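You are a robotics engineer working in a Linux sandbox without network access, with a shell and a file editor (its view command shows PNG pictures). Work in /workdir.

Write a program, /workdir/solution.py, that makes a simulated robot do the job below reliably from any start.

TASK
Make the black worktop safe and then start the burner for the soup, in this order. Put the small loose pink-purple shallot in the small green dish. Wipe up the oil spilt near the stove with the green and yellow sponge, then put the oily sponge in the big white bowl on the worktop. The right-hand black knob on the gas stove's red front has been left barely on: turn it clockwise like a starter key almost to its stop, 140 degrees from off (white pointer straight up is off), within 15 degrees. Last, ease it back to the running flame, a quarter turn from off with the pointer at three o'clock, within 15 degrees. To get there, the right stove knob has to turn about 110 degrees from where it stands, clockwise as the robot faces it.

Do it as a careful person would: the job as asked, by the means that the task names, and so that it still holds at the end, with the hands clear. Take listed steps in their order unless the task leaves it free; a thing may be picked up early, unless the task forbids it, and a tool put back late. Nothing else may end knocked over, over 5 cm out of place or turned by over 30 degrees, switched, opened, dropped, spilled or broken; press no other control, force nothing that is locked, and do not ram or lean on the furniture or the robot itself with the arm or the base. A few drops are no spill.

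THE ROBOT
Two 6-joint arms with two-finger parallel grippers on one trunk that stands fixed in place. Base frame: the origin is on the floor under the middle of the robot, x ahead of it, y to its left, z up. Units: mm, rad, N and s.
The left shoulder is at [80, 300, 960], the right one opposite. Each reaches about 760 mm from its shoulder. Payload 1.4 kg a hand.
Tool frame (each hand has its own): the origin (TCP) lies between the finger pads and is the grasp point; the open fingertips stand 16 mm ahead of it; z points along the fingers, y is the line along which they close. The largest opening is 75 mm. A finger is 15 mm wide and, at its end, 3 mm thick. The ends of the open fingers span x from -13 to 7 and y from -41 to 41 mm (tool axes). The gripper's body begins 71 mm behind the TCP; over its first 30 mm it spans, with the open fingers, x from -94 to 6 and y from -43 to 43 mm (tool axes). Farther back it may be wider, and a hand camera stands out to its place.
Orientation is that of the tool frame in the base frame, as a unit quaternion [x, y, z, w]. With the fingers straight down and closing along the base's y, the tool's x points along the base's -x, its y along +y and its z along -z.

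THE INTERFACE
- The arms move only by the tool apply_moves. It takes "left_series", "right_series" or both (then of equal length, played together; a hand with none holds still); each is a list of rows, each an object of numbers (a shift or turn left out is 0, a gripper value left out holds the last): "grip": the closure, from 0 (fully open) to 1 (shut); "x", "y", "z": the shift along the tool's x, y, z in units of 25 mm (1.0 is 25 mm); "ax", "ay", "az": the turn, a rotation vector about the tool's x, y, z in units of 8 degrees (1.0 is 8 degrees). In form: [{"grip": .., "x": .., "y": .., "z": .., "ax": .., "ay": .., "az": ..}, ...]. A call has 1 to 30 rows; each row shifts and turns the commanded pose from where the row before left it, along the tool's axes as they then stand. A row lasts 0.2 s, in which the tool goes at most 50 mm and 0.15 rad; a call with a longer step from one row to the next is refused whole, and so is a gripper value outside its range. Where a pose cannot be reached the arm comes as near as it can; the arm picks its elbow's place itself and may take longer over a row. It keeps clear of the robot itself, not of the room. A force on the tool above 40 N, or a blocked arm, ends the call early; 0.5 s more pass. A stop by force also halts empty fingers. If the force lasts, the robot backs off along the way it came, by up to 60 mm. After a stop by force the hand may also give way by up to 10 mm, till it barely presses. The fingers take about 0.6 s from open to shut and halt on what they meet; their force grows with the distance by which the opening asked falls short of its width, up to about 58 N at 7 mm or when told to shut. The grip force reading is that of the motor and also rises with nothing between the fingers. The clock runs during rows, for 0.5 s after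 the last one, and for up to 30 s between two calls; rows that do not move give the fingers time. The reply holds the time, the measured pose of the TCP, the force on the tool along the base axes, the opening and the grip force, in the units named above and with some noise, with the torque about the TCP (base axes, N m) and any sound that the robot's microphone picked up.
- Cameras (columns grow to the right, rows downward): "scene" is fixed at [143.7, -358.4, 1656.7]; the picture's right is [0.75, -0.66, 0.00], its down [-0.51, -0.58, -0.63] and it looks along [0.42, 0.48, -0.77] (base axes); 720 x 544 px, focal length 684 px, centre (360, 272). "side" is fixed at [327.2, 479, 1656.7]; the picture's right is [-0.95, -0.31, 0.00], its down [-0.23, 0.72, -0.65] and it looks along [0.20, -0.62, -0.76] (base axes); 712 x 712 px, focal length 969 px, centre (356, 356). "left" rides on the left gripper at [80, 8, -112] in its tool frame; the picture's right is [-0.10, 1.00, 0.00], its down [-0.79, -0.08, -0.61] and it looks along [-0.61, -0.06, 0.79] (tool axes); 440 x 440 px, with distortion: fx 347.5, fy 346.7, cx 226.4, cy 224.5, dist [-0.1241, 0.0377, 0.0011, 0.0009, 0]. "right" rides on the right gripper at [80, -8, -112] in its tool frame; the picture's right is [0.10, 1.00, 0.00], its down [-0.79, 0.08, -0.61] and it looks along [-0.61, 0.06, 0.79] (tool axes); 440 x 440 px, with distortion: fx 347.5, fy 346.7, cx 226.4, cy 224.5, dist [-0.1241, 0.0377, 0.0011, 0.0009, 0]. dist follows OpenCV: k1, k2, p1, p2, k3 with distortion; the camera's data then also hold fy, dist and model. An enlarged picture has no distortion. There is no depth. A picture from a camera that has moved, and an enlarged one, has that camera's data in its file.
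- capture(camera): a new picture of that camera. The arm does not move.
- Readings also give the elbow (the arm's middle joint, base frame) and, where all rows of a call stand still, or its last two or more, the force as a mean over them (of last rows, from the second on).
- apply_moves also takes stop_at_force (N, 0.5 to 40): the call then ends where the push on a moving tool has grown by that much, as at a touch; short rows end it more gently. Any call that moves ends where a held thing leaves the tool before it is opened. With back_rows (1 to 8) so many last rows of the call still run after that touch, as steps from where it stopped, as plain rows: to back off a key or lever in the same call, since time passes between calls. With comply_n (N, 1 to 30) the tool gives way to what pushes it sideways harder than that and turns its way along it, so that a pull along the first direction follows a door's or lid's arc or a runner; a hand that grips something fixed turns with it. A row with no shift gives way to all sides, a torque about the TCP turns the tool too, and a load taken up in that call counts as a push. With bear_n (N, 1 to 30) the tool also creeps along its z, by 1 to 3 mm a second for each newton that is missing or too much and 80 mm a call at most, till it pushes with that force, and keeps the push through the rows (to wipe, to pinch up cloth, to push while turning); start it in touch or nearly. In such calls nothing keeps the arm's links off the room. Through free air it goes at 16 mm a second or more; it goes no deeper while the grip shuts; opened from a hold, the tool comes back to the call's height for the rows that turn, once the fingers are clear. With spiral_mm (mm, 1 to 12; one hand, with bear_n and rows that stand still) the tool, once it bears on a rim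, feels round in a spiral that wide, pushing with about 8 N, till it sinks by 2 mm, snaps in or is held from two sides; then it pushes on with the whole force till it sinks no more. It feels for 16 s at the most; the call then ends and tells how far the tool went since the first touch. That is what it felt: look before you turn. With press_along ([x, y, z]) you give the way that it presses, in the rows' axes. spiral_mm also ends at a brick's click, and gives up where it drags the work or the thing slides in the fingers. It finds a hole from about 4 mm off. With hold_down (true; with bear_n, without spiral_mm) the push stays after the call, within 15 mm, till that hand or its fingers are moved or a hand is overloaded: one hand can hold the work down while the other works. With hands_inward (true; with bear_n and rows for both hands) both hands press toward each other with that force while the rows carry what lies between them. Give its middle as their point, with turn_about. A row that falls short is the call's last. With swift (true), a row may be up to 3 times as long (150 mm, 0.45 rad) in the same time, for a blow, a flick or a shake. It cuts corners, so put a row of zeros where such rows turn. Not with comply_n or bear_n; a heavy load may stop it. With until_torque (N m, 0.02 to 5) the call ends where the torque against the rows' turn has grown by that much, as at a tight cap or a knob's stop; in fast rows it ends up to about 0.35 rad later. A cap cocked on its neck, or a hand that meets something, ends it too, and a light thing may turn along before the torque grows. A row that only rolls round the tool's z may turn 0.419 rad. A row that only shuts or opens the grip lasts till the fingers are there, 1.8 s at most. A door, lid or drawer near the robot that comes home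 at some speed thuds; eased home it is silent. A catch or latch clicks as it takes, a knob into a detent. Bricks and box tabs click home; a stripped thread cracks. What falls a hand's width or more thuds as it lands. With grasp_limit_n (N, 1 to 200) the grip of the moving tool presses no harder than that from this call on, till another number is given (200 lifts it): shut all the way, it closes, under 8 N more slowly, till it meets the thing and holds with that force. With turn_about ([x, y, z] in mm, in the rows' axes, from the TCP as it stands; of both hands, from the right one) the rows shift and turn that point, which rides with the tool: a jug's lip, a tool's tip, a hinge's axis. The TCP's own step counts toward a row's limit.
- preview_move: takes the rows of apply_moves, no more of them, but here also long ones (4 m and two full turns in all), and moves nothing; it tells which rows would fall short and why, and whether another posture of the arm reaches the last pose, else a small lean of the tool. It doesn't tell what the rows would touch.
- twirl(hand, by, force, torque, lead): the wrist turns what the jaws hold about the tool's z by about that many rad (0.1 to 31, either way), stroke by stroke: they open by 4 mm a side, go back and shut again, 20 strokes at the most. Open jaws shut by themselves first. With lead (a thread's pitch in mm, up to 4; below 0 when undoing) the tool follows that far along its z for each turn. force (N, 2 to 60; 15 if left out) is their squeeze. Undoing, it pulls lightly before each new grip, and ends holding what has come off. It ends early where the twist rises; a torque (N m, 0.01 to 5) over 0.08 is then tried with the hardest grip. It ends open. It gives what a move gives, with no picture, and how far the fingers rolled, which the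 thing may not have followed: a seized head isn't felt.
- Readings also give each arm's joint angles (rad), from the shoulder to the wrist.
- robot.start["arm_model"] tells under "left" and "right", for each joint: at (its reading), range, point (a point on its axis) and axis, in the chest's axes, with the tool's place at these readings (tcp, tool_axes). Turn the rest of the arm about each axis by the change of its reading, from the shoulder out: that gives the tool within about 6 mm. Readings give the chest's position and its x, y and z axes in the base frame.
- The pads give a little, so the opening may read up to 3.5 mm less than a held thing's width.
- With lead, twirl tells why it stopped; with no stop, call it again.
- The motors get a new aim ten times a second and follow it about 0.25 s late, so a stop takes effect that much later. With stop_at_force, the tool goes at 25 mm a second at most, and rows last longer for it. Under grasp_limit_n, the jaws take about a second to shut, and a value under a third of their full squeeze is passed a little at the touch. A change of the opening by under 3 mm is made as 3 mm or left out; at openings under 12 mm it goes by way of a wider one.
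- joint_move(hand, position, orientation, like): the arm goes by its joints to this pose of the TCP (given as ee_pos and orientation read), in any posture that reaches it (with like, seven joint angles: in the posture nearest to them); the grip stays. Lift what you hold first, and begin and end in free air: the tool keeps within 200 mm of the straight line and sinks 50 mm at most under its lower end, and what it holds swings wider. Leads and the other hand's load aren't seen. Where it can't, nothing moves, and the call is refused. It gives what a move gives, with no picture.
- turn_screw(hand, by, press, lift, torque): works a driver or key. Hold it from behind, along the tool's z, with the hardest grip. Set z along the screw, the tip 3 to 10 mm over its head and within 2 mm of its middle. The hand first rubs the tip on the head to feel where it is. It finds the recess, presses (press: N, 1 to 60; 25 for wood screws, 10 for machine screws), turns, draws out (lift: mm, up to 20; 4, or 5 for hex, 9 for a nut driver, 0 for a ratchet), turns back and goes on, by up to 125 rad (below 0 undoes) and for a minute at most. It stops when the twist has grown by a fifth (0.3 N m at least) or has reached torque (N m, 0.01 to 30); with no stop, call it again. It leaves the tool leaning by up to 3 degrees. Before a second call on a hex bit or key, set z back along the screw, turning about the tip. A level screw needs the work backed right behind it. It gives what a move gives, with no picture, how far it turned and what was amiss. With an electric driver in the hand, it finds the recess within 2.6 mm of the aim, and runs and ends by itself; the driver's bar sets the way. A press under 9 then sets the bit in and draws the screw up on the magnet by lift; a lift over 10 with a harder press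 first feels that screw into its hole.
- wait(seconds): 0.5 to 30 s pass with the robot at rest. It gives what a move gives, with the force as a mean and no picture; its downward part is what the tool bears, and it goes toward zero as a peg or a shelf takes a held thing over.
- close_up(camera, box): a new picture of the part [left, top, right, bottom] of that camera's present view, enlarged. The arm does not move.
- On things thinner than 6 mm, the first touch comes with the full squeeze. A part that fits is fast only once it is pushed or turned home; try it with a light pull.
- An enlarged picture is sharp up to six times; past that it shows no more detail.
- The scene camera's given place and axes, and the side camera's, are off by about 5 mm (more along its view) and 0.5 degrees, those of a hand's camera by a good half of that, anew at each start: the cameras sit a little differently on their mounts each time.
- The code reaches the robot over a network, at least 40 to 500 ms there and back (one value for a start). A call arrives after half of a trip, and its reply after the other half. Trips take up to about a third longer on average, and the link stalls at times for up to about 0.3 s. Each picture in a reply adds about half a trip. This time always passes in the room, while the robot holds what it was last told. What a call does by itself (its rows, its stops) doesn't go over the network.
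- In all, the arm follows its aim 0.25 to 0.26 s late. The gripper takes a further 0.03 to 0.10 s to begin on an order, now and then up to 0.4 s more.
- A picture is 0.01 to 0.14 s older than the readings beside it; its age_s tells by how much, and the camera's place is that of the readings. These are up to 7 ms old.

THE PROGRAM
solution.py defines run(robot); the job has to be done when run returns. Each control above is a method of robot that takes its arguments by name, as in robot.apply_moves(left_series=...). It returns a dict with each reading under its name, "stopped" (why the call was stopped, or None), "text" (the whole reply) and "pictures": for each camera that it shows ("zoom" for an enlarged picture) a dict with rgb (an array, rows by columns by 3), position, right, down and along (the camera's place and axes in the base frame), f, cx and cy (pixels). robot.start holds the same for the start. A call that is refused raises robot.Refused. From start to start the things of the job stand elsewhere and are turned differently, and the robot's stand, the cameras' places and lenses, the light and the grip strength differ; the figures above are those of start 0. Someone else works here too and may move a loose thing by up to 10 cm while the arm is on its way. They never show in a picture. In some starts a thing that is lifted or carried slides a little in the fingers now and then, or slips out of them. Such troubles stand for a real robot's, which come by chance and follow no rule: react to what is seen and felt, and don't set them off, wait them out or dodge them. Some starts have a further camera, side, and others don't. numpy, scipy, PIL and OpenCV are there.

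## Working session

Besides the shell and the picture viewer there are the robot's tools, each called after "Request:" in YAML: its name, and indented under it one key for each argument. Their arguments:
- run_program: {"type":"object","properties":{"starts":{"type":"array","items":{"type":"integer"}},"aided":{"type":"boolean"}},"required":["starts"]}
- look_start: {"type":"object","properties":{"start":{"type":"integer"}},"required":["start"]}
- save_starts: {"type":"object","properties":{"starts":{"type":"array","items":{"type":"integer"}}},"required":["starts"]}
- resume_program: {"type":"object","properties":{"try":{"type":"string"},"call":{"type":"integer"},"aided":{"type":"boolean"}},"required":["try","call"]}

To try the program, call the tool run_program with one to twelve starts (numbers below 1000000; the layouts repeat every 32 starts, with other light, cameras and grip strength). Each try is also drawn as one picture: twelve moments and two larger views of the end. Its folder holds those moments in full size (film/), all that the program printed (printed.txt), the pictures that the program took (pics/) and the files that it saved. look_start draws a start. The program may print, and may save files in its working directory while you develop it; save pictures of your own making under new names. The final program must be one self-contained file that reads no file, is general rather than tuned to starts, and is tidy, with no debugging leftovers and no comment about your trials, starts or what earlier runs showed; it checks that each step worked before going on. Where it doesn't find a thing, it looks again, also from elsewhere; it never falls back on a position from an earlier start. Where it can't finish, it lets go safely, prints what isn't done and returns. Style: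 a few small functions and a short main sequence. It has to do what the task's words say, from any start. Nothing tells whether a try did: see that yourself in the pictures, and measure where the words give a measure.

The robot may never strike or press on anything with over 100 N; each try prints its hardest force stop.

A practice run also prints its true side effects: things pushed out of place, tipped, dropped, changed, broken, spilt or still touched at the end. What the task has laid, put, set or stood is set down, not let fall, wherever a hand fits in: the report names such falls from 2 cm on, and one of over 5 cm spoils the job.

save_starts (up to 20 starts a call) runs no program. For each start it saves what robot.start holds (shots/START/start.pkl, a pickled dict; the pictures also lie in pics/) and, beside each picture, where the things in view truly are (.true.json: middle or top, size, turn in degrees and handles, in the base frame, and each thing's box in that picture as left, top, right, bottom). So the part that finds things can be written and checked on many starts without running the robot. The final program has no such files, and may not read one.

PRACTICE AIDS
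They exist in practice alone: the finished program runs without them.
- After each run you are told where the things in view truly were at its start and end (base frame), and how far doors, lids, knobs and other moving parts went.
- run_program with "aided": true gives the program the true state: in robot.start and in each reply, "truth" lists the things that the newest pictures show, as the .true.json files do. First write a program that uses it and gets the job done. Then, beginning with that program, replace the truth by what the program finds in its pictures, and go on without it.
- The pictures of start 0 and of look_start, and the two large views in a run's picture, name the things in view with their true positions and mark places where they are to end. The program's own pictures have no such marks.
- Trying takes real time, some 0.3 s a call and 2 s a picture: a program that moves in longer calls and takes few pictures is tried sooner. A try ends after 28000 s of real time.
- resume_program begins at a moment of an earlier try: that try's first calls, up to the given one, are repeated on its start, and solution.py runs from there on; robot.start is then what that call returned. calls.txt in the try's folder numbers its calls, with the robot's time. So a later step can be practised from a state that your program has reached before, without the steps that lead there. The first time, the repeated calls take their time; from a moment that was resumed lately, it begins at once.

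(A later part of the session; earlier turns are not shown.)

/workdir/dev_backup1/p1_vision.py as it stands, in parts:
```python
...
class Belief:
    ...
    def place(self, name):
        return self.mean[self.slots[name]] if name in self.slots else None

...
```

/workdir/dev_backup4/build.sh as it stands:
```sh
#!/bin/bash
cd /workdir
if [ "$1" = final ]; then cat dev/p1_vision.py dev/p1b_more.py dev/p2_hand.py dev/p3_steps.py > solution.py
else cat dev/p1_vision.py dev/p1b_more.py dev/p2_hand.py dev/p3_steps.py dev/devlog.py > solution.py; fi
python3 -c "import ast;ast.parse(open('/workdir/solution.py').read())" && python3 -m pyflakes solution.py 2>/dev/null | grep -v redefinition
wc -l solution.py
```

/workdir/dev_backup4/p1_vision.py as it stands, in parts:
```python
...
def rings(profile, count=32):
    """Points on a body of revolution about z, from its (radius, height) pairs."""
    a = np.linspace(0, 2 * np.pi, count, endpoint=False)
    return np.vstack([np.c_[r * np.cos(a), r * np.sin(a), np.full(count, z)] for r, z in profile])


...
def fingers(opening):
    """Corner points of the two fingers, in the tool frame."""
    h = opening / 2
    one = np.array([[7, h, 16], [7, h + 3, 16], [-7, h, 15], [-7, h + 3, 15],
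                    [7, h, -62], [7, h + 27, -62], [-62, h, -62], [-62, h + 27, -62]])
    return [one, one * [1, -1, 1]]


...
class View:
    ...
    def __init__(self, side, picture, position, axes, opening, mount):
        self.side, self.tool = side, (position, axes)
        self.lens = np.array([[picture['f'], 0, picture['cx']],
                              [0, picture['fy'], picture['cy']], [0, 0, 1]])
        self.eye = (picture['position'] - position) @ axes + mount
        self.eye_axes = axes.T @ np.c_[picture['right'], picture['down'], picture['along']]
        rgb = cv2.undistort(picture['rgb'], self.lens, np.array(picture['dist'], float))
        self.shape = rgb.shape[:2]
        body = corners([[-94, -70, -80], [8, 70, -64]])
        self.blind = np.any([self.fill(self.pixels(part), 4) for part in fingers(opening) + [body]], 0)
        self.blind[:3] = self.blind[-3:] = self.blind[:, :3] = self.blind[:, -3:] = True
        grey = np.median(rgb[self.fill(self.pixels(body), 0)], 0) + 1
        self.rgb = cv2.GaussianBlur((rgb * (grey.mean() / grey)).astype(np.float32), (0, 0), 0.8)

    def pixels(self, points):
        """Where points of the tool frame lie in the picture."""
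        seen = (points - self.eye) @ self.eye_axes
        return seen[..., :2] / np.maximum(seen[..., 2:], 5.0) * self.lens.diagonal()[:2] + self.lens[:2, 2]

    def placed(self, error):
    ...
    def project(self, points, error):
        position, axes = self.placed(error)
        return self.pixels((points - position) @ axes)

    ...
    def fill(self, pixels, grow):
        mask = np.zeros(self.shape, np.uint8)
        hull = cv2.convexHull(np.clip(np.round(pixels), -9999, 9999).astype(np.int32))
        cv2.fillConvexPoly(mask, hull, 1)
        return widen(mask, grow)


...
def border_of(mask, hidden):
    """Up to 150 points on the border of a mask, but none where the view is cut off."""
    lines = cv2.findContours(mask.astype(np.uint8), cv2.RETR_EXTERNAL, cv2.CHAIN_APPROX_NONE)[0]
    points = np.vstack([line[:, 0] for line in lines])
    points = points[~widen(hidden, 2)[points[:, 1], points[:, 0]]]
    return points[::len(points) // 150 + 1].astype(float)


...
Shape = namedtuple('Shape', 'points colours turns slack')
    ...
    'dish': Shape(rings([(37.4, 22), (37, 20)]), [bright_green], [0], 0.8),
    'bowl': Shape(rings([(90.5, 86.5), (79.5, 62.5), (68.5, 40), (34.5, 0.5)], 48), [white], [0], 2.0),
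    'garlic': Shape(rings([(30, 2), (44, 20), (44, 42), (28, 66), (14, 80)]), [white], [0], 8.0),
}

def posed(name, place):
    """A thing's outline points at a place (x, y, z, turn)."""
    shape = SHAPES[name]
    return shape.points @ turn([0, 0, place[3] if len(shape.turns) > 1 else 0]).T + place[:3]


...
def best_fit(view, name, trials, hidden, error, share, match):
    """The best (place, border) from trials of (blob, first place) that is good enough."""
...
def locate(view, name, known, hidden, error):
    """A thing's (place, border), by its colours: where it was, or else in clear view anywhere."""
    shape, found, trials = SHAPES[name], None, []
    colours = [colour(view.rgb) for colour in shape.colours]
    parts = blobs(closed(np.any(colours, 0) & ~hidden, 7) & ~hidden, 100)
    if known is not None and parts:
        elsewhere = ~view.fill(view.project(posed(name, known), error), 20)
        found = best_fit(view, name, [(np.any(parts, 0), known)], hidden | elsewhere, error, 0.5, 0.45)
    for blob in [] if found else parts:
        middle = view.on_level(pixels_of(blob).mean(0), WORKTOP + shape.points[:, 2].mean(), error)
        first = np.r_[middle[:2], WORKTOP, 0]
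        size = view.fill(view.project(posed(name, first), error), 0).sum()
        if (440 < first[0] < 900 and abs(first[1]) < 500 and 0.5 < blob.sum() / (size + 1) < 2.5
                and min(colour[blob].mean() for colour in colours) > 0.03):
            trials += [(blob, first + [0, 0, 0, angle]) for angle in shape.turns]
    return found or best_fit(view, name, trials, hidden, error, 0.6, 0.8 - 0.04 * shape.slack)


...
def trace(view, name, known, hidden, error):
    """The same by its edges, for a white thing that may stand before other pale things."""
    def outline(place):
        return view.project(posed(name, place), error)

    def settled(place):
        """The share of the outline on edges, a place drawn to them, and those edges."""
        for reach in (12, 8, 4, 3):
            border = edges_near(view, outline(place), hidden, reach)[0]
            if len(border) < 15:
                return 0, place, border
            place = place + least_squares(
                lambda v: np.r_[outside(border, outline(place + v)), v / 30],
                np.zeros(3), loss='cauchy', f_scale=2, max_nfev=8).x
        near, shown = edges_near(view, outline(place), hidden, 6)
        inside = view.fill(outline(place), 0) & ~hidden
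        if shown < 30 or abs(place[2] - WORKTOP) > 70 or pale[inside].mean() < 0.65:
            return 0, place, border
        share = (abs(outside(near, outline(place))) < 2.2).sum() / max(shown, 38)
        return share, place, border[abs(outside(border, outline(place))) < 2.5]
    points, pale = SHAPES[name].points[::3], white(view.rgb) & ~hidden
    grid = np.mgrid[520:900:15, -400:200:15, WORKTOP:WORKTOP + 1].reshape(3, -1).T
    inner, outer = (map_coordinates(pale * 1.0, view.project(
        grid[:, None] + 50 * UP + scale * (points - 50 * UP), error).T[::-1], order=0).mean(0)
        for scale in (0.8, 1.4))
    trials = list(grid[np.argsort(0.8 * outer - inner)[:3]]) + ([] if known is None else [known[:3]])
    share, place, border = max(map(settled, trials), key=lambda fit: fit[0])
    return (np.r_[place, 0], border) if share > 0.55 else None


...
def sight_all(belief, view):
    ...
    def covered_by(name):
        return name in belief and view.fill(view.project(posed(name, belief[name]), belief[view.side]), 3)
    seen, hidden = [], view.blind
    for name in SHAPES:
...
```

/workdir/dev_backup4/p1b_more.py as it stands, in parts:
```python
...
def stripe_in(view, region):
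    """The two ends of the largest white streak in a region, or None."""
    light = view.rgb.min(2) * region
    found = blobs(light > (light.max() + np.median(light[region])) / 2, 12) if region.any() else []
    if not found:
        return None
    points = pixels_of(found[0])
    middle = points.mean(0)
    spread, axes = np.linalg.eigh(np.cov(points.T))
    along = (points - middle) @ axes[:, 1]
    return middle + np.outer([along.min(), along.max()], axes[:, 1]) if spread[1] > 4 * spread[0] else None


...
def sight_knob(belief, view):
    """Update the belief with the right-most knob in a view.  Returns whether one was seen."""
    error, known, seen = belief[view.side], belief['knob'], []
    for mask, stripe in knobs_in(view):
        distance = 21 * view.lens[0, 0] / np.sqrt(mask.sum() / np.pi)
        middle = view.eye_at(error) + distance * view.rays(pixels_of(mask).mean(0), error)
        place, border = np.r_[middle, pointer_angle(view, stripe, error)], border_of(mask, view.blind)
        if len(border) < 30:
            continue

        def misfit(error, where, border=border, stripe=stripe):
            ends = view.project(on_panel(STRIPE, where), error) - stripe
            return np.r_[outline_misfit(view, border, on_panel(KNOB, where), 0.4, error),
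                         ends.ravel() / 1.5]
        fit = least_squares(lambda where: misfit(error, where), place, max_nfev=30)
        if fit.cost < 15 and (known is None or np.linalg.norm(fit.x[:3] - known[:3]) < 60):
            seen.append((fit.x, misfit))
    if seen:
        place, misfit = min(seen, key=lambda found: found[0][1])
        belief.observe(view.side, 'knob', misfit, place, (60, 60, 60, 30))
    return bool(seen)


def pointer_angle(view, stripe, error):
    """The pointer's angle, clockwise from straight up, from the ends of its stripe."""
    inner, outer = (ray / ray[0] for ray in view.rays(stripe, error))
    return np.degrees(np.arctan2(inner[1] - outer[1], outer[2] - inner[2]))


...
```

```bash
cd /workdir && cat dev/p3_steps.py; cat dev/devlog.py
```

```text
# ---------------------------------------------------------------- looking and reaching

SPOTS = [np.array([x, y, WORKTOP]) for x, y in
         ((600, -240), (690, -70), (570, -100), (570, -330), (740, -200), (600, 40))]


def things(belief, but=None):
    """The outline points of the things known to stand on the worktop."""
    return {name: posed(name, belief[name]) for name in SHAPES if name in belief and name != but}


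def obstacles(belief, but=None):
    """Points on the outlines of those things, and on the sponge's long edges."""
    edges = [np.linspace(points, np.roll(points, 1, 0), 6 if name == 'sponge' else 1)
             for name, points in things(belief, but).items()]
    return np.vstack([np.zeros((0, 3))] + [edge.reshape(-1, 3) for edge in edges])


def best_pose(hand, options, opening, but=None, enough=14, run_up=0):
    """Of options (position, axes, cost), the best, and if it is both in reach and clear."""
    points, boxes, rated = obstacles(hand.belief, but), hand_boxes(opening), []
    for position, axes, cost in options:
        behind = position - run_up * level_axes(axes)[:, 0]
        reach = min(hand.reach(place, axes) for place in (position, behind + 30 * UP))
        room = position[2] + (BODY * axes[2]).min(1).sum(1).min() - WORKTOP + 6
        if reach > -15:
            way = np.linspace(position, behind, 3 if run_up else 1)
            room = min(room, *(gap((points - place) @ axes, boxes) for place in way))
        merit = 3 * min(reach, 8) + 0.7 * min(reach, 25) - 1000 * (reach <= -15)
        merit += 3 * min(room, enough) - cost if room > 0 else position[2] - WORKTOP - 400
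        rated.append((merit, position, axes, reach > 2 and room > 5))
    return max(rated, key=lambda option: option[0])[1:]


def travel(hand, position, axes, within=10.0):
    """Go to a pose by the lowest way on which hand and load clear the things on the worktop."""
    def room(position, axes):
        local = (points - position) @ axes
        least = gap(local, hand_boxes(hand.opening))
        if hand.load:
            outline = SHAPES[hand.load.name].points
            box = np.array([[outline.min(0), outline.max(0)]])
            least = min(least, gap((local - hand.load.origin) @ hand.load.axes, box))
        return least
    points, start = obstacles(hand.belief), hand.pose()
    if np.linalg.norm(position[:2] - start[0][:2]) < 56:
        return hand.move(position, axes, within, pace=8)
    line = [between(start, (position, axes), share) for share in np.linspace(0, 1, 9)]
    for height in range(875, 965, 10):
        way = [(np.r_[place[:2], max(place[2], height)], turned) for place, turned in line]
        if min(room(*pose) for pose in way[1:-1]) > 15:
            break
    hand.rise(height - 6)
    if min(start[0][2], position[2]) < height:
        hand.follow(way[2::2], 25)
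    return hand.move(position, axes, within, pace=20)


def park(hand):
    travel(hand, np.array([400, 250 if hand.side == 'left' else -250, 980.0]), lean(0, 15), 30)


def look_at(hand, point, distance, swing=0):
    """Take in a view with a point in the part that the fingers leave free, and what it shows."""
    options = []
    for tilt in range(15, 61, 5):
        axes = lean(hand.heading(point) + swing, tilt)
        eye = point - distance * axes @ [-0.33, 0, 0.94]
        options.append((eye - axes @ [80, 0, -112], axes, abs(tilt - 22) / 2))
    travel(hand, *best_pose(hand, options, hand.opening)[:2], within=15)
    view = hand.look()
    return view, sight_all(hand.belief, view)


def find(hand, name, near=None):
    """See a thing where it last was, or else look for it all round.  Returns the view."""
    if near is None:
        near = hand.belief[name][:3] if name in hand.belief else SPOTS[name == 'bowl']
    height = SHAPES[name].points[:, 2].mean()
    spots = [near] + sorted(SPOTS, key=lambda spot: np.linalg.norm(spot - near))
    for distance, swing in ((250, 0), (190, 20)):
        for spot in spots:
            view, seen = look_at(hand, spot + height * UP, distance + 4.5 * height, swing)
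            if name in seen:
                return view
    raise Trouble(f'the {name} is nowhere to be seen')


def close_in(hand, name, plan, stages, watcher=None):
    """Come to a planned pose at a thing in stages, each with a look; start over if it moved.

    A stage is how far back from that pose and how far above it to stop, and how exactly.
    """
    def staged(place, back, up):
        spin = turn([0, 0, place[3] - first[3]])
        offset = level_axes(axes) @ [-back, 0, up]
        return place[:3] + spin @ (position + offset - first[:3]), spin @ axes

    def reached(back, up, within):
        for _ in range(2):
            aimed = belief[name]
            travel(hand, *staged(aimed, back, up), within)
            if name not in sight_all(belief, watcher.look()) and up == stages[0][1]:
                belief.forget(name)
            shift = np.linalg.norm((belief[name] - aimed) * [1, 1, 1, 0.7]) if name in belief else 99
            if not within < shift < 15:
                break
        return shift < 15
    belief, watcher, near = hand.belief, watcher or hand, None
    for _ in range(5):
        if name not in belief:
            find(watcher, name, near)
        first, (position, axes) = belief[name], plan(hand)
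        if all(reached(*stage) for stage in stages):
            return
        near = first[:3]
        hand.rise(position[2] + stages[0][1])
        travel(hand, *staged(first, *stages[0][:2]))
    raise Trouble(f'the {name} does not stay in its place')


def take(hand, name, force, widths):
    """Shut the fingers on a thing and lift it off the worktop."""
    (position, axes), place = hand.pose(), hand.belief[name]
    if not widths[0] < hand.grip(0, force) < widths[1]:
        raise Trouble(f'the fingers have missed the {name}')
    origin = (place[:3] - position) @ axes * [1, 0, 1]
    hand.load = Load(name, origin, axes.T @ level_axes(axes), (position, axes))
    hand.belief.forget(name)
    hand.belief.taken.add(name)
    hand.rise(position[2] + 35)


def let_go(hand, opening, height):
    """Open the fingers and draw them out, up to a height; set down anew what clings to them."""
    hand.load, (position, axes) = None, hand.pose()
    for _ in range(4):
        hand.grip(opening)
        hand.move(position + 25 * UP - 15 * axes[:, 2], axes, pace=8)
        hand.rise(position[2] + 47)
        if hand.grip(0, 10) < 8:
            break
        hand.move(position + 15 * UP, axes, pace=8)
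    hand.grip(OPEN)
    hand.rise(height)


def lies_in(hand, name, vessel):
    """Whether a thing's colours show inside a vessel's rim."""
    hand.belief.taken.add(name)
    view = find(hand, vessel)
    place, (radius, _, height) = hand.belief[vessel], SHAPES[vessel].points.max(0)
    inside = view.fill(view.project(rings([(0.8 * radius, 0.8 * height)]) + place[:3], hand.error), 0)
    whole = view.fill(view.project(posed(name, place), hand.error), 0)
    if (coloured(view, name) & inside & ~view.blind).sum() < 0.25 * whole.sum():
        hand.belief.taken.remove(name)
    return name in hand.belief.taken


# ---------------------------------------------------------------- the shallot

def plan_shallot_grasp(hand):
    place, options = hand.belief['shallot'][:3], []
    for swing, tilt in product(range(-40, 41, 10), range(20, 51, 5)):
        axes = lean(hand.heading(place) + swing, tilt)
        tip = -(axes @ [7, 0, 16])[2] + 3
        position = place + 13 * UP + axes[:, 2] * (tip - 13) / axes[2, 2]
        options.append((position, axes, 0.2 * abs(swing) + 0.3 * abs(tilt - 30)))
    return best_pose(hand, options, 56, but='shallot')[:2]


def plan_shallot_release(hand):
    place, options = hand.belief['dish'][:3], []
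    middle = hand.load.origin + hand.load.axes @ (13 * UP)
    for swing, tilt, height, ahead in product(range(-40, 31, 10), range(30, 66, 5), (30, 35), (0, -5)):
        axes = lean(hand.heading(place) + swing, tilt)
        options.append((place + level_axes(axes) @ [ahead, 0, height] - axes @ middle, axes,
                        0.15 * abs(swing) + 0.2 * tilt + height - 0.4 * ahead))
    return best_pose(hand, options, 40, but='dish')[:2]


def put_shallot_in_dish(job):
    hand = job.right
    if not hand.load:
        for spot in SPOTS[:2]:
            look_at(hand, spot, 400)
        if 'shallot' not in hand.belief or job.shallot_moved:
            if lies_in(hand, 'shallot', 'dish'):
                return
        if 'dish' not in hand.belief:
            find(hand, 'dish')
        hand.grip(56)
        close_in(hand, 'shallot', plan_shallot_grasp, [(0, 70, 6), (0, 30, 3), (0, 0, 2.5)])
        job.shallot_moved = True
        take(hand, 'shallot', 15, (18, 38))
    close_in(hand, 'dish', plan_shallot_release, [(0, 40, 4), (0, 15, 3), (0, 0, 2.5)])
    let_go(hand, 40, 900)
    if not lies_in(hand, 'shallot', 'dish'):
        raise Trouble('the shallot is not in the dish')


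# ---------------------------------------------------------------- the sponge

def sponge_grasp(hand):
    """The best pose for taking the sponge by its long sides, and whether it is a safe one."""
    place, options = hand.belief['sponge'], []
    for flip, tilt in product((0, 180), (45, 50)):
        heading = (place[3] + flip + 180) % 360 - 180
        options.append((place[:3] + turn([0, 0, heading]) @ [-20, 0, 23], lean(heading, tilt),
                        50 - tilt + 0.05 * abs(heading)))
    return best_pose(hand, options, OPEN, but='sponge', run_up=46)


def straighten_sponge(hand):
    """Press the fingertips on the sponge and twist it to point away from the shoulder."""
    def twist():
        place = hand.belief['sponge']
        return np.clip((hand.heading(place) - place[3] + 90) % 180 - 90, -70, 70)

    def pressing(swing):
        place = hand.belief['sponge'][:3]
        axes = lean(hand.heading(place) + swing, 35)
        return place + 23 * UP - axes @ [3, 0, 16], axes
    hand.grip(48)
    close_in(hand, 'sponge', lambda _: pressing(-twist() / 2), [(30, 70, 6), (0, 35, 4)])
    angle, place = twist(), hand.belief['sponge']
    hand.follow([pressing(-angle / 2)], 6)
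    hand.follow([pressing(swing) for swing in np.linspace(-angle / 2, angle / 2, 8)[1:]], 16)
    hand.belief.guess('sponge', place + [0, 0, 0, angle], (15, 15, 0.3, 20))
    hand.rise(900)


def take_sponge(hand):
    """Slide the fingers on from the sponge's end, since a finger on its edge would tip it."""
    for _ in range(2):
        find(hand, 'sponge')
        if sponge_grasp(hand)[2]:
            break
        straighten_sponge(hand)
    hand.grip(OPEN)
    close_in(hand, 'sponge', lambda _: sponge_grasp(hand)[:2],
             [(50, 75, 6), (46, 43, 3), (46, 11, 2), (0, 0, 3)])
    take(hand, 'sponge', 18, (12, 64))


def see_oil(hand, point, swings):
    """The oil maps' mean over some views of a point, masked where none of them shows a cell."""
    maps = []
    for swing in swings:
        view, _ = look_at(hand, point, 300, swing)
        maps.append(oil_map(view, things(hand.belief), hand.error))
    return np.ma.masked_invalid(maps).mean(0)


def find_oil(hand):
    """The cells that the puddle covers."""
    for y in (0, -110, 90, -200):
        point = np.array([585, y, WORKTOP])
        for swings in ((0,), (-5, 25)):
            puddles = blobs(closed(see_oil(hand, point, swings)[0].filled(0) > 2.3, 3), 350)
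            if not puddles:
                break
            point = CELLS[puddles[0]].mean(0)
        else:
            return puddles[0]
    raise Trouble('the oil is nowhere to be seen')


def oil_left(hand, puddle):
    """The cells at a wiped puddle that still show oil, or that cannot be seen to be clean."""
    wide, close = see_oil(hand, CELLS[puddle].mean(0), (0, 20))
    if (wide.filled(np.inf)[puddle] > 2.3).mean() > 0.4:
        return puddle
    return np.any([np.zeros_like(puddle)] + blobs((close.filled(0) > 2) & widen(puddle, 10), 8), 0)


def rub(hand, aim):
    """Slide the pressed hand to above a point, making up for how far the soft arm lags."""
    for _ in range(3):
        position, axes = hand.pose()
        if np.linalg.norm(aim[:2] - position[:2]) < 8:
            break
        hand.follow([(np.r_[aim[:2], position[2]], axes)], 13, rest=0)


def wipe(hand, oil):
    """Rub the held sponge to and fro over some cells, its far end dipped since the wrist gives."""
    load, middle, options = hand.load, CELLS[oil].mean(0), []
    for heading in range(20, 41, 5):
        level = turn([0, 0, heading])
        axes = level @ turn([0, 6, 0]) @ load.axes.T
        options.append((middle + level @ [20, 50, 0] - axes @ load.origin, axes, heading))
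    axes = best_pose(hand, options, hand.opening)[1]
    level = level_axes(axes)
    low, high = np.percentile((CELLS[oil] - middle) @ level[:, :2], (0.5, 99.5), 0)
    near, right = np.minimum(low + [22, 0], (-18, -30))
    far, left = np.maximum(high + [-24, 5], (-5, 30))

    def over(ahead, across, height=0):
        return middle + level @ [ahead, across, height] - axes @ load.origin
    travel(hand, over(near, right, 40), axes)
    hand.move(over(near, right, 13), axes, within=5, pace=8)
    hand.play([STILL] * 11, bear_n=6, press_along=(-UP @ hand.read_pose()[1]).tolist())
    for ahead, across in product((near, (near + far) / 2, far), (left, right)):
        rub(hand, over(ahead, across))
    position, axes = hand.pose()
    hand.follow([(position + level @ [0, 20, 45], axes)], 10)
    hand.rise(880)


def wipe_up_oil(job):
    park(job.left)
    if job.oil is None:
        job.oil = job.to_wipe = find_oil(job.right)
    if not job.right.load:
        take_sponge(job.right)
    wipe(job.right, job.to_wipe)
    job.wipes += 1
    travel(job.right, CELLS[job.oil].mean(0) + [-40, -220, 80], job.right.pose()[1], 20)
    rest = oil_left(job.left, job.oil)
    if rest.sum() > 0.01 * (job.wipes - 1) * job.oil.sum():
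        job.to_wipe = rest
        raise Trouble('some oil is left')


def plan_sponge_release(hand):
    place, options = hand.belief['bowl'][:3], []
    for swing, tilt, height, ahead in product((0, -12, 12), range(50, 71, 3), range(35, 66, 3),
                                              range(-21, 15, 7)):
        axes = lean(hand.heading(place) + swing, tilt)
        position = place + level_axes(axes) @ [ahead, 0, height] - axes @ hand.load.origin
        options.append((position, axes, 2 * height + 0.3 * (tilt + abs(ahead)) + 0.2 * abs(swing)))
    return best_pose(hand, options, 70, enough=4)[:2]


def put_sponge_in_bowl(job):
    hand = job.right
    if not hand.load:
        park(job.left)
        if lies_in(hand, 'sponge', 'bowl'):
            return
        take_sponge(hand)
    find(job.left, 'bowl')
    close_in(hand, 'bowl', plan_sponge_release, [(150, 60, 8), (0, 62, 5), (0, 0, 3)], job.left)
    let_go(hand, OPEN, 950)
    park(job.left)
    if not lies_in(hand, 'sponge', 'bowl'):
        raise Trouble('the sponge is not in the bowl')


# ---------------------------------------------------------------- the burner

def find_knob(hand):
    for x, y, heading in ((470, 200, -5), (440, 130, -10), (440, 270, 0), (400, 200, -5)):
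        hand.move(np.array([x, y, 960.0]), lean(heading, 50), within=12)
        if sight_knob(hand.belief, hand.look()):
            return
    raise Trouble('the knob is nowhere to be seen')


def take_knob(hand):
    """Take the knob's bar by its ends, with the camera under the hand."""
    hand.grip(62)
    for back, up, within in ((110, 20, 6), (50, 0, 3), (15, 0, 2), (0, 0, 2)):
        place = hand.belief['knob']
        hand.move(place[:3] + [-12 - back, 0, up], turn([place[3] - 92, 0, 0]) @ lean(0, 68),
                  within, pace=25 if back > 40 else 6)
        if back:
            sight_knob(hand.belief, hand.look())
    if not 36 < hand.grip(0, 40) < 48:
        raise Trouble('the fingers have missed the knob')


def read_pointer(hand):
    """The angle of the knob between the fingers."""
    view = hand.look()
    bar = view.fill(view.pixels(corners([[-10, -24, -4], [8, 24, -4]])), 0)
    stripe = stripe_in(view, bar & ~view.blind)
    if stripe is None:
        raise Trouble("the knob's pointer is not to be seen")
    return (pointer_angle(view, stripe, hand.error) + 15) % 180 - 15


def turn_knob(hand, aim, pace):
    for _ in range(4):
        missing = aim - read_pointer(hand)
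        if abs(missing) < 5:
            return
        position, axes = hand.pose()
        hand.follow([(position, turn([missing, 0, 0]) @ axes)], pace)
    raise Trouble(f'the knob does not turn to {aim} degrees')


def leave_knob(hand):
    position, axes = hand.pose()
    if 'knob' in hand.belief and np.linalg.norm(position - hand.belief['knob'][:3]) < 60:
        hand.grip(62)
        hand.move(position - [60, 0, 0], axes, pace=12)


def start_burner(job):
    hand = job.left
    park(job.right)
    find_knob(hand)
    take_knob(hand)
    if not job.lit:
        turn_knob(hand, 139, 20)
        job.lit = True
    turn_knob(hand, 91, 12)
    leave_knob(hand)
    if not sight_knob(hand.belief, hand.look()):
        find_knob(hand)
    if abs(hand.belief['knob'][3] - 91) > 10:
        raise Trouble('the knob is not at the running flame')


# ---------------------------------------------------------------- the job

def recover(job):
    """Get the hands up and clear of the things, and open if they are empty."""
    leave_knob(job.left)
    if not job.right.load and job.right.opening < 50:
        job.right.grip(56)
    job.right.rise(880 if job.right.load else 920)


def persist(step, job):
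    for tries_left in range(5, -1, -1):
        try:
            return step(job)
        except Trouble as trouble:
            if not tries_left:
                raise
            print(f'Trying again, as {trouble}.')
            recover(job)


def stand_down(job):
    """Put back what is still held, and take the hands away from the worktop."""
    recover(job)
    park(job.left)
    if job.right.load:
        position, axes = job.right.load.home
        travel(job.right, position + 35 * UP, axes)
        job.right.move(position + 3 * UP, axes, within=3, pace=6)
        let_go(job.right, OPEN, 920)
    park(job.right)


def run(robot):
    belief = Belief()
    left, right = Hand(robot, 'left', belief), Hand(robot, 'right', belief)
    left.other, right.other = right, left
    job = SimpleNamespace(left=left, right=right, shallot_moved=False, oil=None, wipes=0, lit=False)
    steps = [put_shallot_in_dish, wipe_up_oil, put_sponge_in_bowl, start_burner]
    try:
        while steps:
            persist(steps[0], job)
            steps.pop(0)
    except (Trouble, robot.Refused) as trouble:
        undone = ', '.join(step.__name__.replace('_', ' ') for step in steps)
        print(f'Stopped, as {trouble}.  Not done: {undone}.')
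    try:
        persist(stand_down, job)
    except (Trouble, robot.Refused) as trouble:
        print(f'The hands are not clear, as {trouble}.')


# ================================================================ DEV ONLY
import pickle as _pickle, traceback as _tb, os as _os, sys as _sys
np.set_printoptions(suppress=True, precision=1, linewidth=220)
_LOG = open('log.txt', 'w'); _VIEWS = []; _STATE = {'truth': {}, 'calls': 0}
def log(*a):
    _LOG.write(' '.join(map(str, a)) + '\n'); _LOG.flush()
class _Robot:
    def __init__(s, r):
        s._r = r; s.start = r.start; s.Refused = r.Refused; s._note(r.start)
    def _note(s, rep):
        for t in rep.get('truth') or []:
            if t['name'] == 'spatula': continue
            old = _STATE['truth'].get(t['name'])
            if old is not None and 'centre' in t and np.linalg.norm(np.subtract(old['centre'], t['centre'])) > (2.5 if t['name'] not in ('sponge', 'shallot') else 1.5):
                log('      TRUTH', t['name'], np.array(t['centre']).astype(int))
            if old is not None and abs(old.get('now', 0) - t.get('now', 0)) > 0.9:
                log('      TRUTH', t['name'], 'now', t['now'])
            _STATE['truth'][t['name']] = t
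    def __getattr__(s, n):
        f = getattr(s._r, n)
        def g(**k):
            rep = f(**k); _STATE['calls'] += 1
            if 'time' in rep:
                h = 'left' if 'left_series' in k or k.get('hand') == 'left' else 'right'
                opts = {a: np.round(b, 2).tolist() for a, b in k.items() if 'series' not in a and a not in ('hand', 'press_along')}
                extra = [l for l in rep['text'].split('\n') if not l.startswith(('left_', 'right_', 'chest', 'time', 'left joints', 'right joints'))]
                log(f"  #{_STATE['calls']} t={rep['time']} {h[0]} n={len(k.get(h + '_series', []))} {opts or ''} p={rep[h + '_ee_pos']} F={rep[h + '_ft_force']} T={rep[h + '_wrist_torque']} w={rep[h + '_grip_width']} g={rep[h + '_finger_force']}", ' | '.join(l for l in extra if not l.startswith('stops so far'))[:300])
            elif n != 'capture' or k['camera'] in ('scene', 'side'):
                log(f"  #{_STATE['calls']} {n} {k}")
            s._note(rep)
            return rep
        return g
_NAMES = {'sponge': 'sponge', 'dish': 'sauce dish', 'shallot': 'shallot', 'bowl': 'noodle bowl', 'garlic': 'bag of garlic'}
_view_in = Hand.view_in
def _dev_view_in(self, rep):
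    v = _view_in(self, rep); v.n = len(_VIEWS)
    if rep is not self.robot.start:
        _VIEWS.append(dict(side=self.side, pic=rep['pictures'][self.side], tool=v.tool, opening=self.opening, mount=self.mount, error=self.error.copy(),
                       truth=dict(_STATE['truth']), call=_STATE['calls'], places={n: self.belief[n] for n in self.belief.slots}))
    return v
Hand.view_in = _dev_view_in
_sight_all = sight_all
def sight_all(belief, v):
    seen = _sight_all(belief, v); T = _STATE['truth']; e = belief[v.side]
    log(f'    view {v.n} {v.side[0]}', e, ' '.join(f"{n[:3]}{'*' if n in seen else ''}{(belief[n][[0,1,3]] if n=='sponge' else belief[n][:2]).astype(int)}" + (f"d{np.round(belief[n][:2] - T[_NAMES[n]]['centre'][:2]).astype(int)}" if _NAMES[n] in T else '') for n in _NAMES if n in belief))
    _VIEWS[v.n].update(after=e.copy(), seen=seen, places_after={n: belief[n] for n in belief.slots}, taken=set(belief.taken), blind=np.packbits(v.blind))
    o = np.clip(v.rgb[..., ::-1] * 1.3, 0, 255).astype(np.uint8).copy(); o[v.blind] = o[v.blind] // 4 * 3
    for n in SHAPES:
        if n in belief:
            cv2.polylines(o, [cv2.convexHull(np.round(np.clip(v.project(posed(n, belief[n]), e), -9999, 9999)).astype(np.int32))], True, (255, 255, 0) if n in seen else (0, 0, 255))
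    cv2.imwrite(f'v{v.n:03d}.jpg', o)
    return seen
def _trace(name):
    f = globals()[name]
    def g(*a, **k):
        log('>', name, *[np.round(x, 1) if isinstance(x, np.ndarray) else x for x in a[1:] if isinstance(x, (str, int, float)) or (isinstance(x, np.ndarray) and x.shape == (3,))])
        r = f(*a, **k)
        if name in ('lies_in', 'read_pointer'): log('<', name, r)
        if name in ('oil_left', 'find_oil'): log('<', name, r.sum(), CELLS[r].mean(0) if r.any() else '')
        return r
    g.__name__ = name; globals()[name] = g
for _n in 'look_at find close_in take let_go lies_in straighten_sponge take_sponge find_oil oil_left wipe take_knob turn_knob read_pointer leave_knob recover stand_down put_shallot_in_dish wipe_up_oil put_sponge_in_bowl start_burner'.split(): _trace(_n)
_best_pose = best_pose
def best_pose(hand, options, opening, but=None, enough=14, run_up=0):
    p, R, ok = _best_pose(hand, options, opening, but, enough, run_up)
    if _sys._getframe(1).f_code.co_name != 'look_at' or not ok:
        log('    best', p, 'head %.0f tilt %.0f' % (np.degrees(np.arctan2(R[1, 2], R[0, 2])), np.degrees(np.arccos(-R[2, 2]))), 'reach %.0f gap %.0f' % (hand.reach(p, R), min(999, gap((obstacles(hand.belief, but) - p) @ R, hand_boxes(opening)))), ok)
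    return p, R, ok
_oil_map = oil_map
def oil_map(v, th, e):
    M = _oil_map(v, th, e); m = M[v.side == 'left']
    o = cv2.applyColorMap(np.clip(np.nan_to_num(m) * 20 + 60, 0, 255).astype(np.uint8), cv2.COLORMAP_JET); o[np.isnan(m)] = 0
    cv2.imwrite(f'oil{v.n:03d}.png', o[::-1, ::-1]); _VIEWS[v.n].update(things=th)
    log('    oil cells', int((np.nan_to_num(m) > 2.5).sum()))
    return M
_sight_knob = sight_knob
def sight_knob(belief, v):
    r = _sight_knob(belief, v); K = _STATE['truth'].get('right stove knob')
    log(f'    view {v.n} knob', r, belief[v.side], belief['knob'], belief['knob'] - np.r_[K['centre'], K['now']] if K and 'knob' in belief else '')
    cv2.imwrite(f'v{v.n:03d}.jpg', np.clip(v.rgb[..., ::-1] * 1.3, 0, 255).astype(np.uint8))
    return r
_print = print
def print(*a):
    _print(*a); log('!!', *a)
_run = run
def run(robot):
    try:
        _run(_Robot(robot))
    except Exception:
        log(_tb.format_exc()); print(_tb.format_exc()[-600:])
    _pickle.dump(_VIEWS, open('views.pkl', 'wb'))
```

```bash
cd /workdir && python3 - <<'E'
def sub(path, pairs):
    s=open(path).read()
    for a,b in pairs:
        assert s.count(a)==1,(path,a)
        s=s.replace(a,b)
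    open(path,'w').write(s)
sub('dev/p1_vision.py',[
("""        self.blind = np.any([self.fill(self.pixels(part), 4) for part in fingers(opening) + [body]], 0)
""","""        parts = fingers(opening) + [body]
        self.blind = np.any([self.fill(self.pixels(part), 4) for part in parts], 0)
"""),
("""        return seen[..., :2] / np.maximum(seen[..., 2:], 5.0) * self.lens.diagonal()[:2] + self.lens[:2, 2]
""","""        flat = seen[..., :2] / np.maximum(seen[..., 2:], 5.0)
        return flat * self.lens.diagonal()[:2] + self.lens[:2, 2]
"""),
("""    'bowl': Shape(rings([(90.5, 86.5), (79.5, 62.5), (68.5, 40), (34.5, 0.5)], 48), [white], [0], 2.0),
""","""    'bowl': Shape(rings([(90.5, 86.5), (79.5, 62.5), (68.5, 40), (34.5, 0.5)], 48),
                  [white], [0], 2.0),
"""),
("""        elsewhere = ~view.fill(view.project(posed(name, known), error), 20)
        found = best_fit(view, name, [(np.any(parts, 0), known)], hidden | elsewhere, error, 0.5, 0.45)
""","""        ignored = hidden | ~view.fill(view.project(posed(name, known), error), 20)
        found = best_fit(view, name, [(np.any(parts, 0), known)], ignored, error, 0.5, 0.45)
"""),
("""    trials = list(grid[np.argsort(0.8 * outer - inner)[:3]]) + ([] if known is None else [known[:3]])
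""","""    trials = list(grid[np.argsort(0.8 * outer - inner)[:3]])
    trials += [] if known is None else [known[:3]]
"""),
("""        return name in belief and view.fill(view.project(posed(name, belief[name]), belief[view.side]), 3)
""","""        error = belief[view.side]
        return name in belief and view.fill(view.project(posed(name, belief[name]), error), 3)
"""),
])
sub('dev/p1b_more.py',[
("""    return middle + np.outer([along.min(), along.max()], axes[:, 1]) if spread[1] > 4 * spread[0] else None
""","""    ends = middle + np.outer([along.min(), along.max()], axes[:, 1])
    return ends if spread[1] > 4 * spread[0] else None
"""),
("""        place, border = np.r_[middle, pointer_angle(view, stripe, error)], border_of(mask, view.blind)
""","""        place = np.r_[middle, pointer_angle(view, stripe, error)]
        border = border_of(mask, view.blind)
"""),
])
sub('dev/p3_steps.py',[
("""            shift = np.linalg.norm((belief[name] - aimed) * [1, 1, 1, 0.7]) if name in belief else 99
""","""            if name not in belief:
                return False
            shift = np.linalg.norm((belief[name] - aimed) * [1, 1, 1, 0.7])
"""),
("""    inside = view.fill(view.project(rings([(0.8 * radius, 0.8 * height)]) + place[:3], hand.error), 0)
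""","""    mouth = rings([(0.8 * radius, 0.8 * height)]) + place[:3]
    inside = view.fill(view.project(mouth, hand.error), 0)
"""),
("""    for swing, tilt, height, ahead in product(range(-40, 31, 10), range(30, 66, 5), (30, 35), (0, -5)):
""","""    for swing, tilt, height, ahead in product(range(-40, 31, 10), range(30, 66, 5),
                                              (30, 35), (0, -5)):
"""),
])
E
awk 'length>100 {print FILENAME":"FNR}' dev/p1_vision.py dev/p1b_more.py dev/p2_hand.py dev/p3_steps.py; dev/build.sh final; head -30 dev/mock.py; (time python3 dev/mock.py 0,3) 2>&1 | tail -20
```

```text
1176 solution.py
"""Crude offline stand-in for the robot: python3 dev/mock.py START [slip=N] [move=name]"""
import sys,os,runpy,copy,time,numpy as np,cv2
sys.path.insert(0,'/workdir/dev'); import geo
from scipy.spatial.transform import Rotation as Ro
os.makedirs('/tmp/mock',exist_ok=True); os.chdir('/tmp/mock')
G=runpy.run_path('/workdir/solution.py'); posed,turn,rings,SH=G['posed'],G['turn'],G['rings'],G['SHAPES']
NM={'sponge':'sponge','dish':'sauce dish','shallot':'shallot','bowl':'noodle bowl','garlic':'bag of garlic'}
class Robot:
    class Refused(Exception): pass
    def __init__(s,n,opt):
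        s.opt=opt; st=geo.start(n); T=geo.truth(n); s.T=T; s.t=0; s.calls=0; s.pics=0
        s.P={h:np.array(st[h+'_ee_pos'],float) for h in ('left','right')}; s.R={h:Ro.from_quat(st[h+'_orientation']).as_matrix() for h in s.P}; s.w={h:75. for h in s.P}
        s.cam={h:((st['pictures'][h]['position']-s.P[h])@s.R[h], s.R[h].T@np.c_[tuple(st['pictures'][h][k] for k in ('right','down','along'))], st['pictures'][h]) for h in s.P}
        s.o={}
        for k,v in NM.items():
            if v not in T: continue
            yaw=0
            if k=='sponge':
                c=np.array(T[v]['corners'])[:,:2]; e=max((c[1]-c[0],c[2]-c[1]),key=np.linalg.norm); yaw=np.degrees(np.arctan2(e[1],e[0]))
            s.o[k]=[np.r_[T[v]['centre'][:2],820.],turn([0,0,yaw])]
        s.K=np.r_[np.array(T['right stove knob']['centre'])+[1.5,0,0],30.]
        g=np.mgrid[-45:46:3,-45:46:3].reshape(2,-1).T; g=g[np.linalg.norm(g,axis=1)<45]; s.oil=np.c_[g+s.K[:2]+[-48,-190],np.full(len(g),820.)]; s.n0=len(g)
        s.held=None; s.knob=False; s.carry=0
        s.start=dict(st); s.start['pictures']={h:s.render(h) for h in s.P}
    def pts(s,k): return (SH[k].points*([1,.7,1] if s.held and s.held[0]==k=='sponge' else 1))@s.o[k][1].T+s.o[k][0]
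    def render(s,h):
        e,A,pic=s.cam[h]; p=dict(pic); p['position']=s.P[h]+s.R[h]@e; W=s.R[h]@A; p['right'],p['down'],p['along']=W.T; p['dist']=[0]*5
        im=np.full((440,440,3),45,np.uint8)
        def poly(P,c):
            if ((P-p['position'])@p['along']).min()<8: return
  mock: shallot in dish off [2. 0.]
  mock: drop shallot fall 12
  mock: sponge in bowl off [0. 0.]
  mock: drop sponge fall 15
0 calls 72 pics 33 t 120 cpu 7 oil 0 knob 139 92
  mock: shallot in dish off [ 1. -0.]
  mock: drop shallot fall 14
  mock: sponge in bowl off [-6. -2.]
  mock: drop sponge fall 38
3 calls 69 pics 33 t 116 cpu 6 oil 0 knob 139 89

real	0m13.952s
user	0m14.136s
sys	0m0.178s
```

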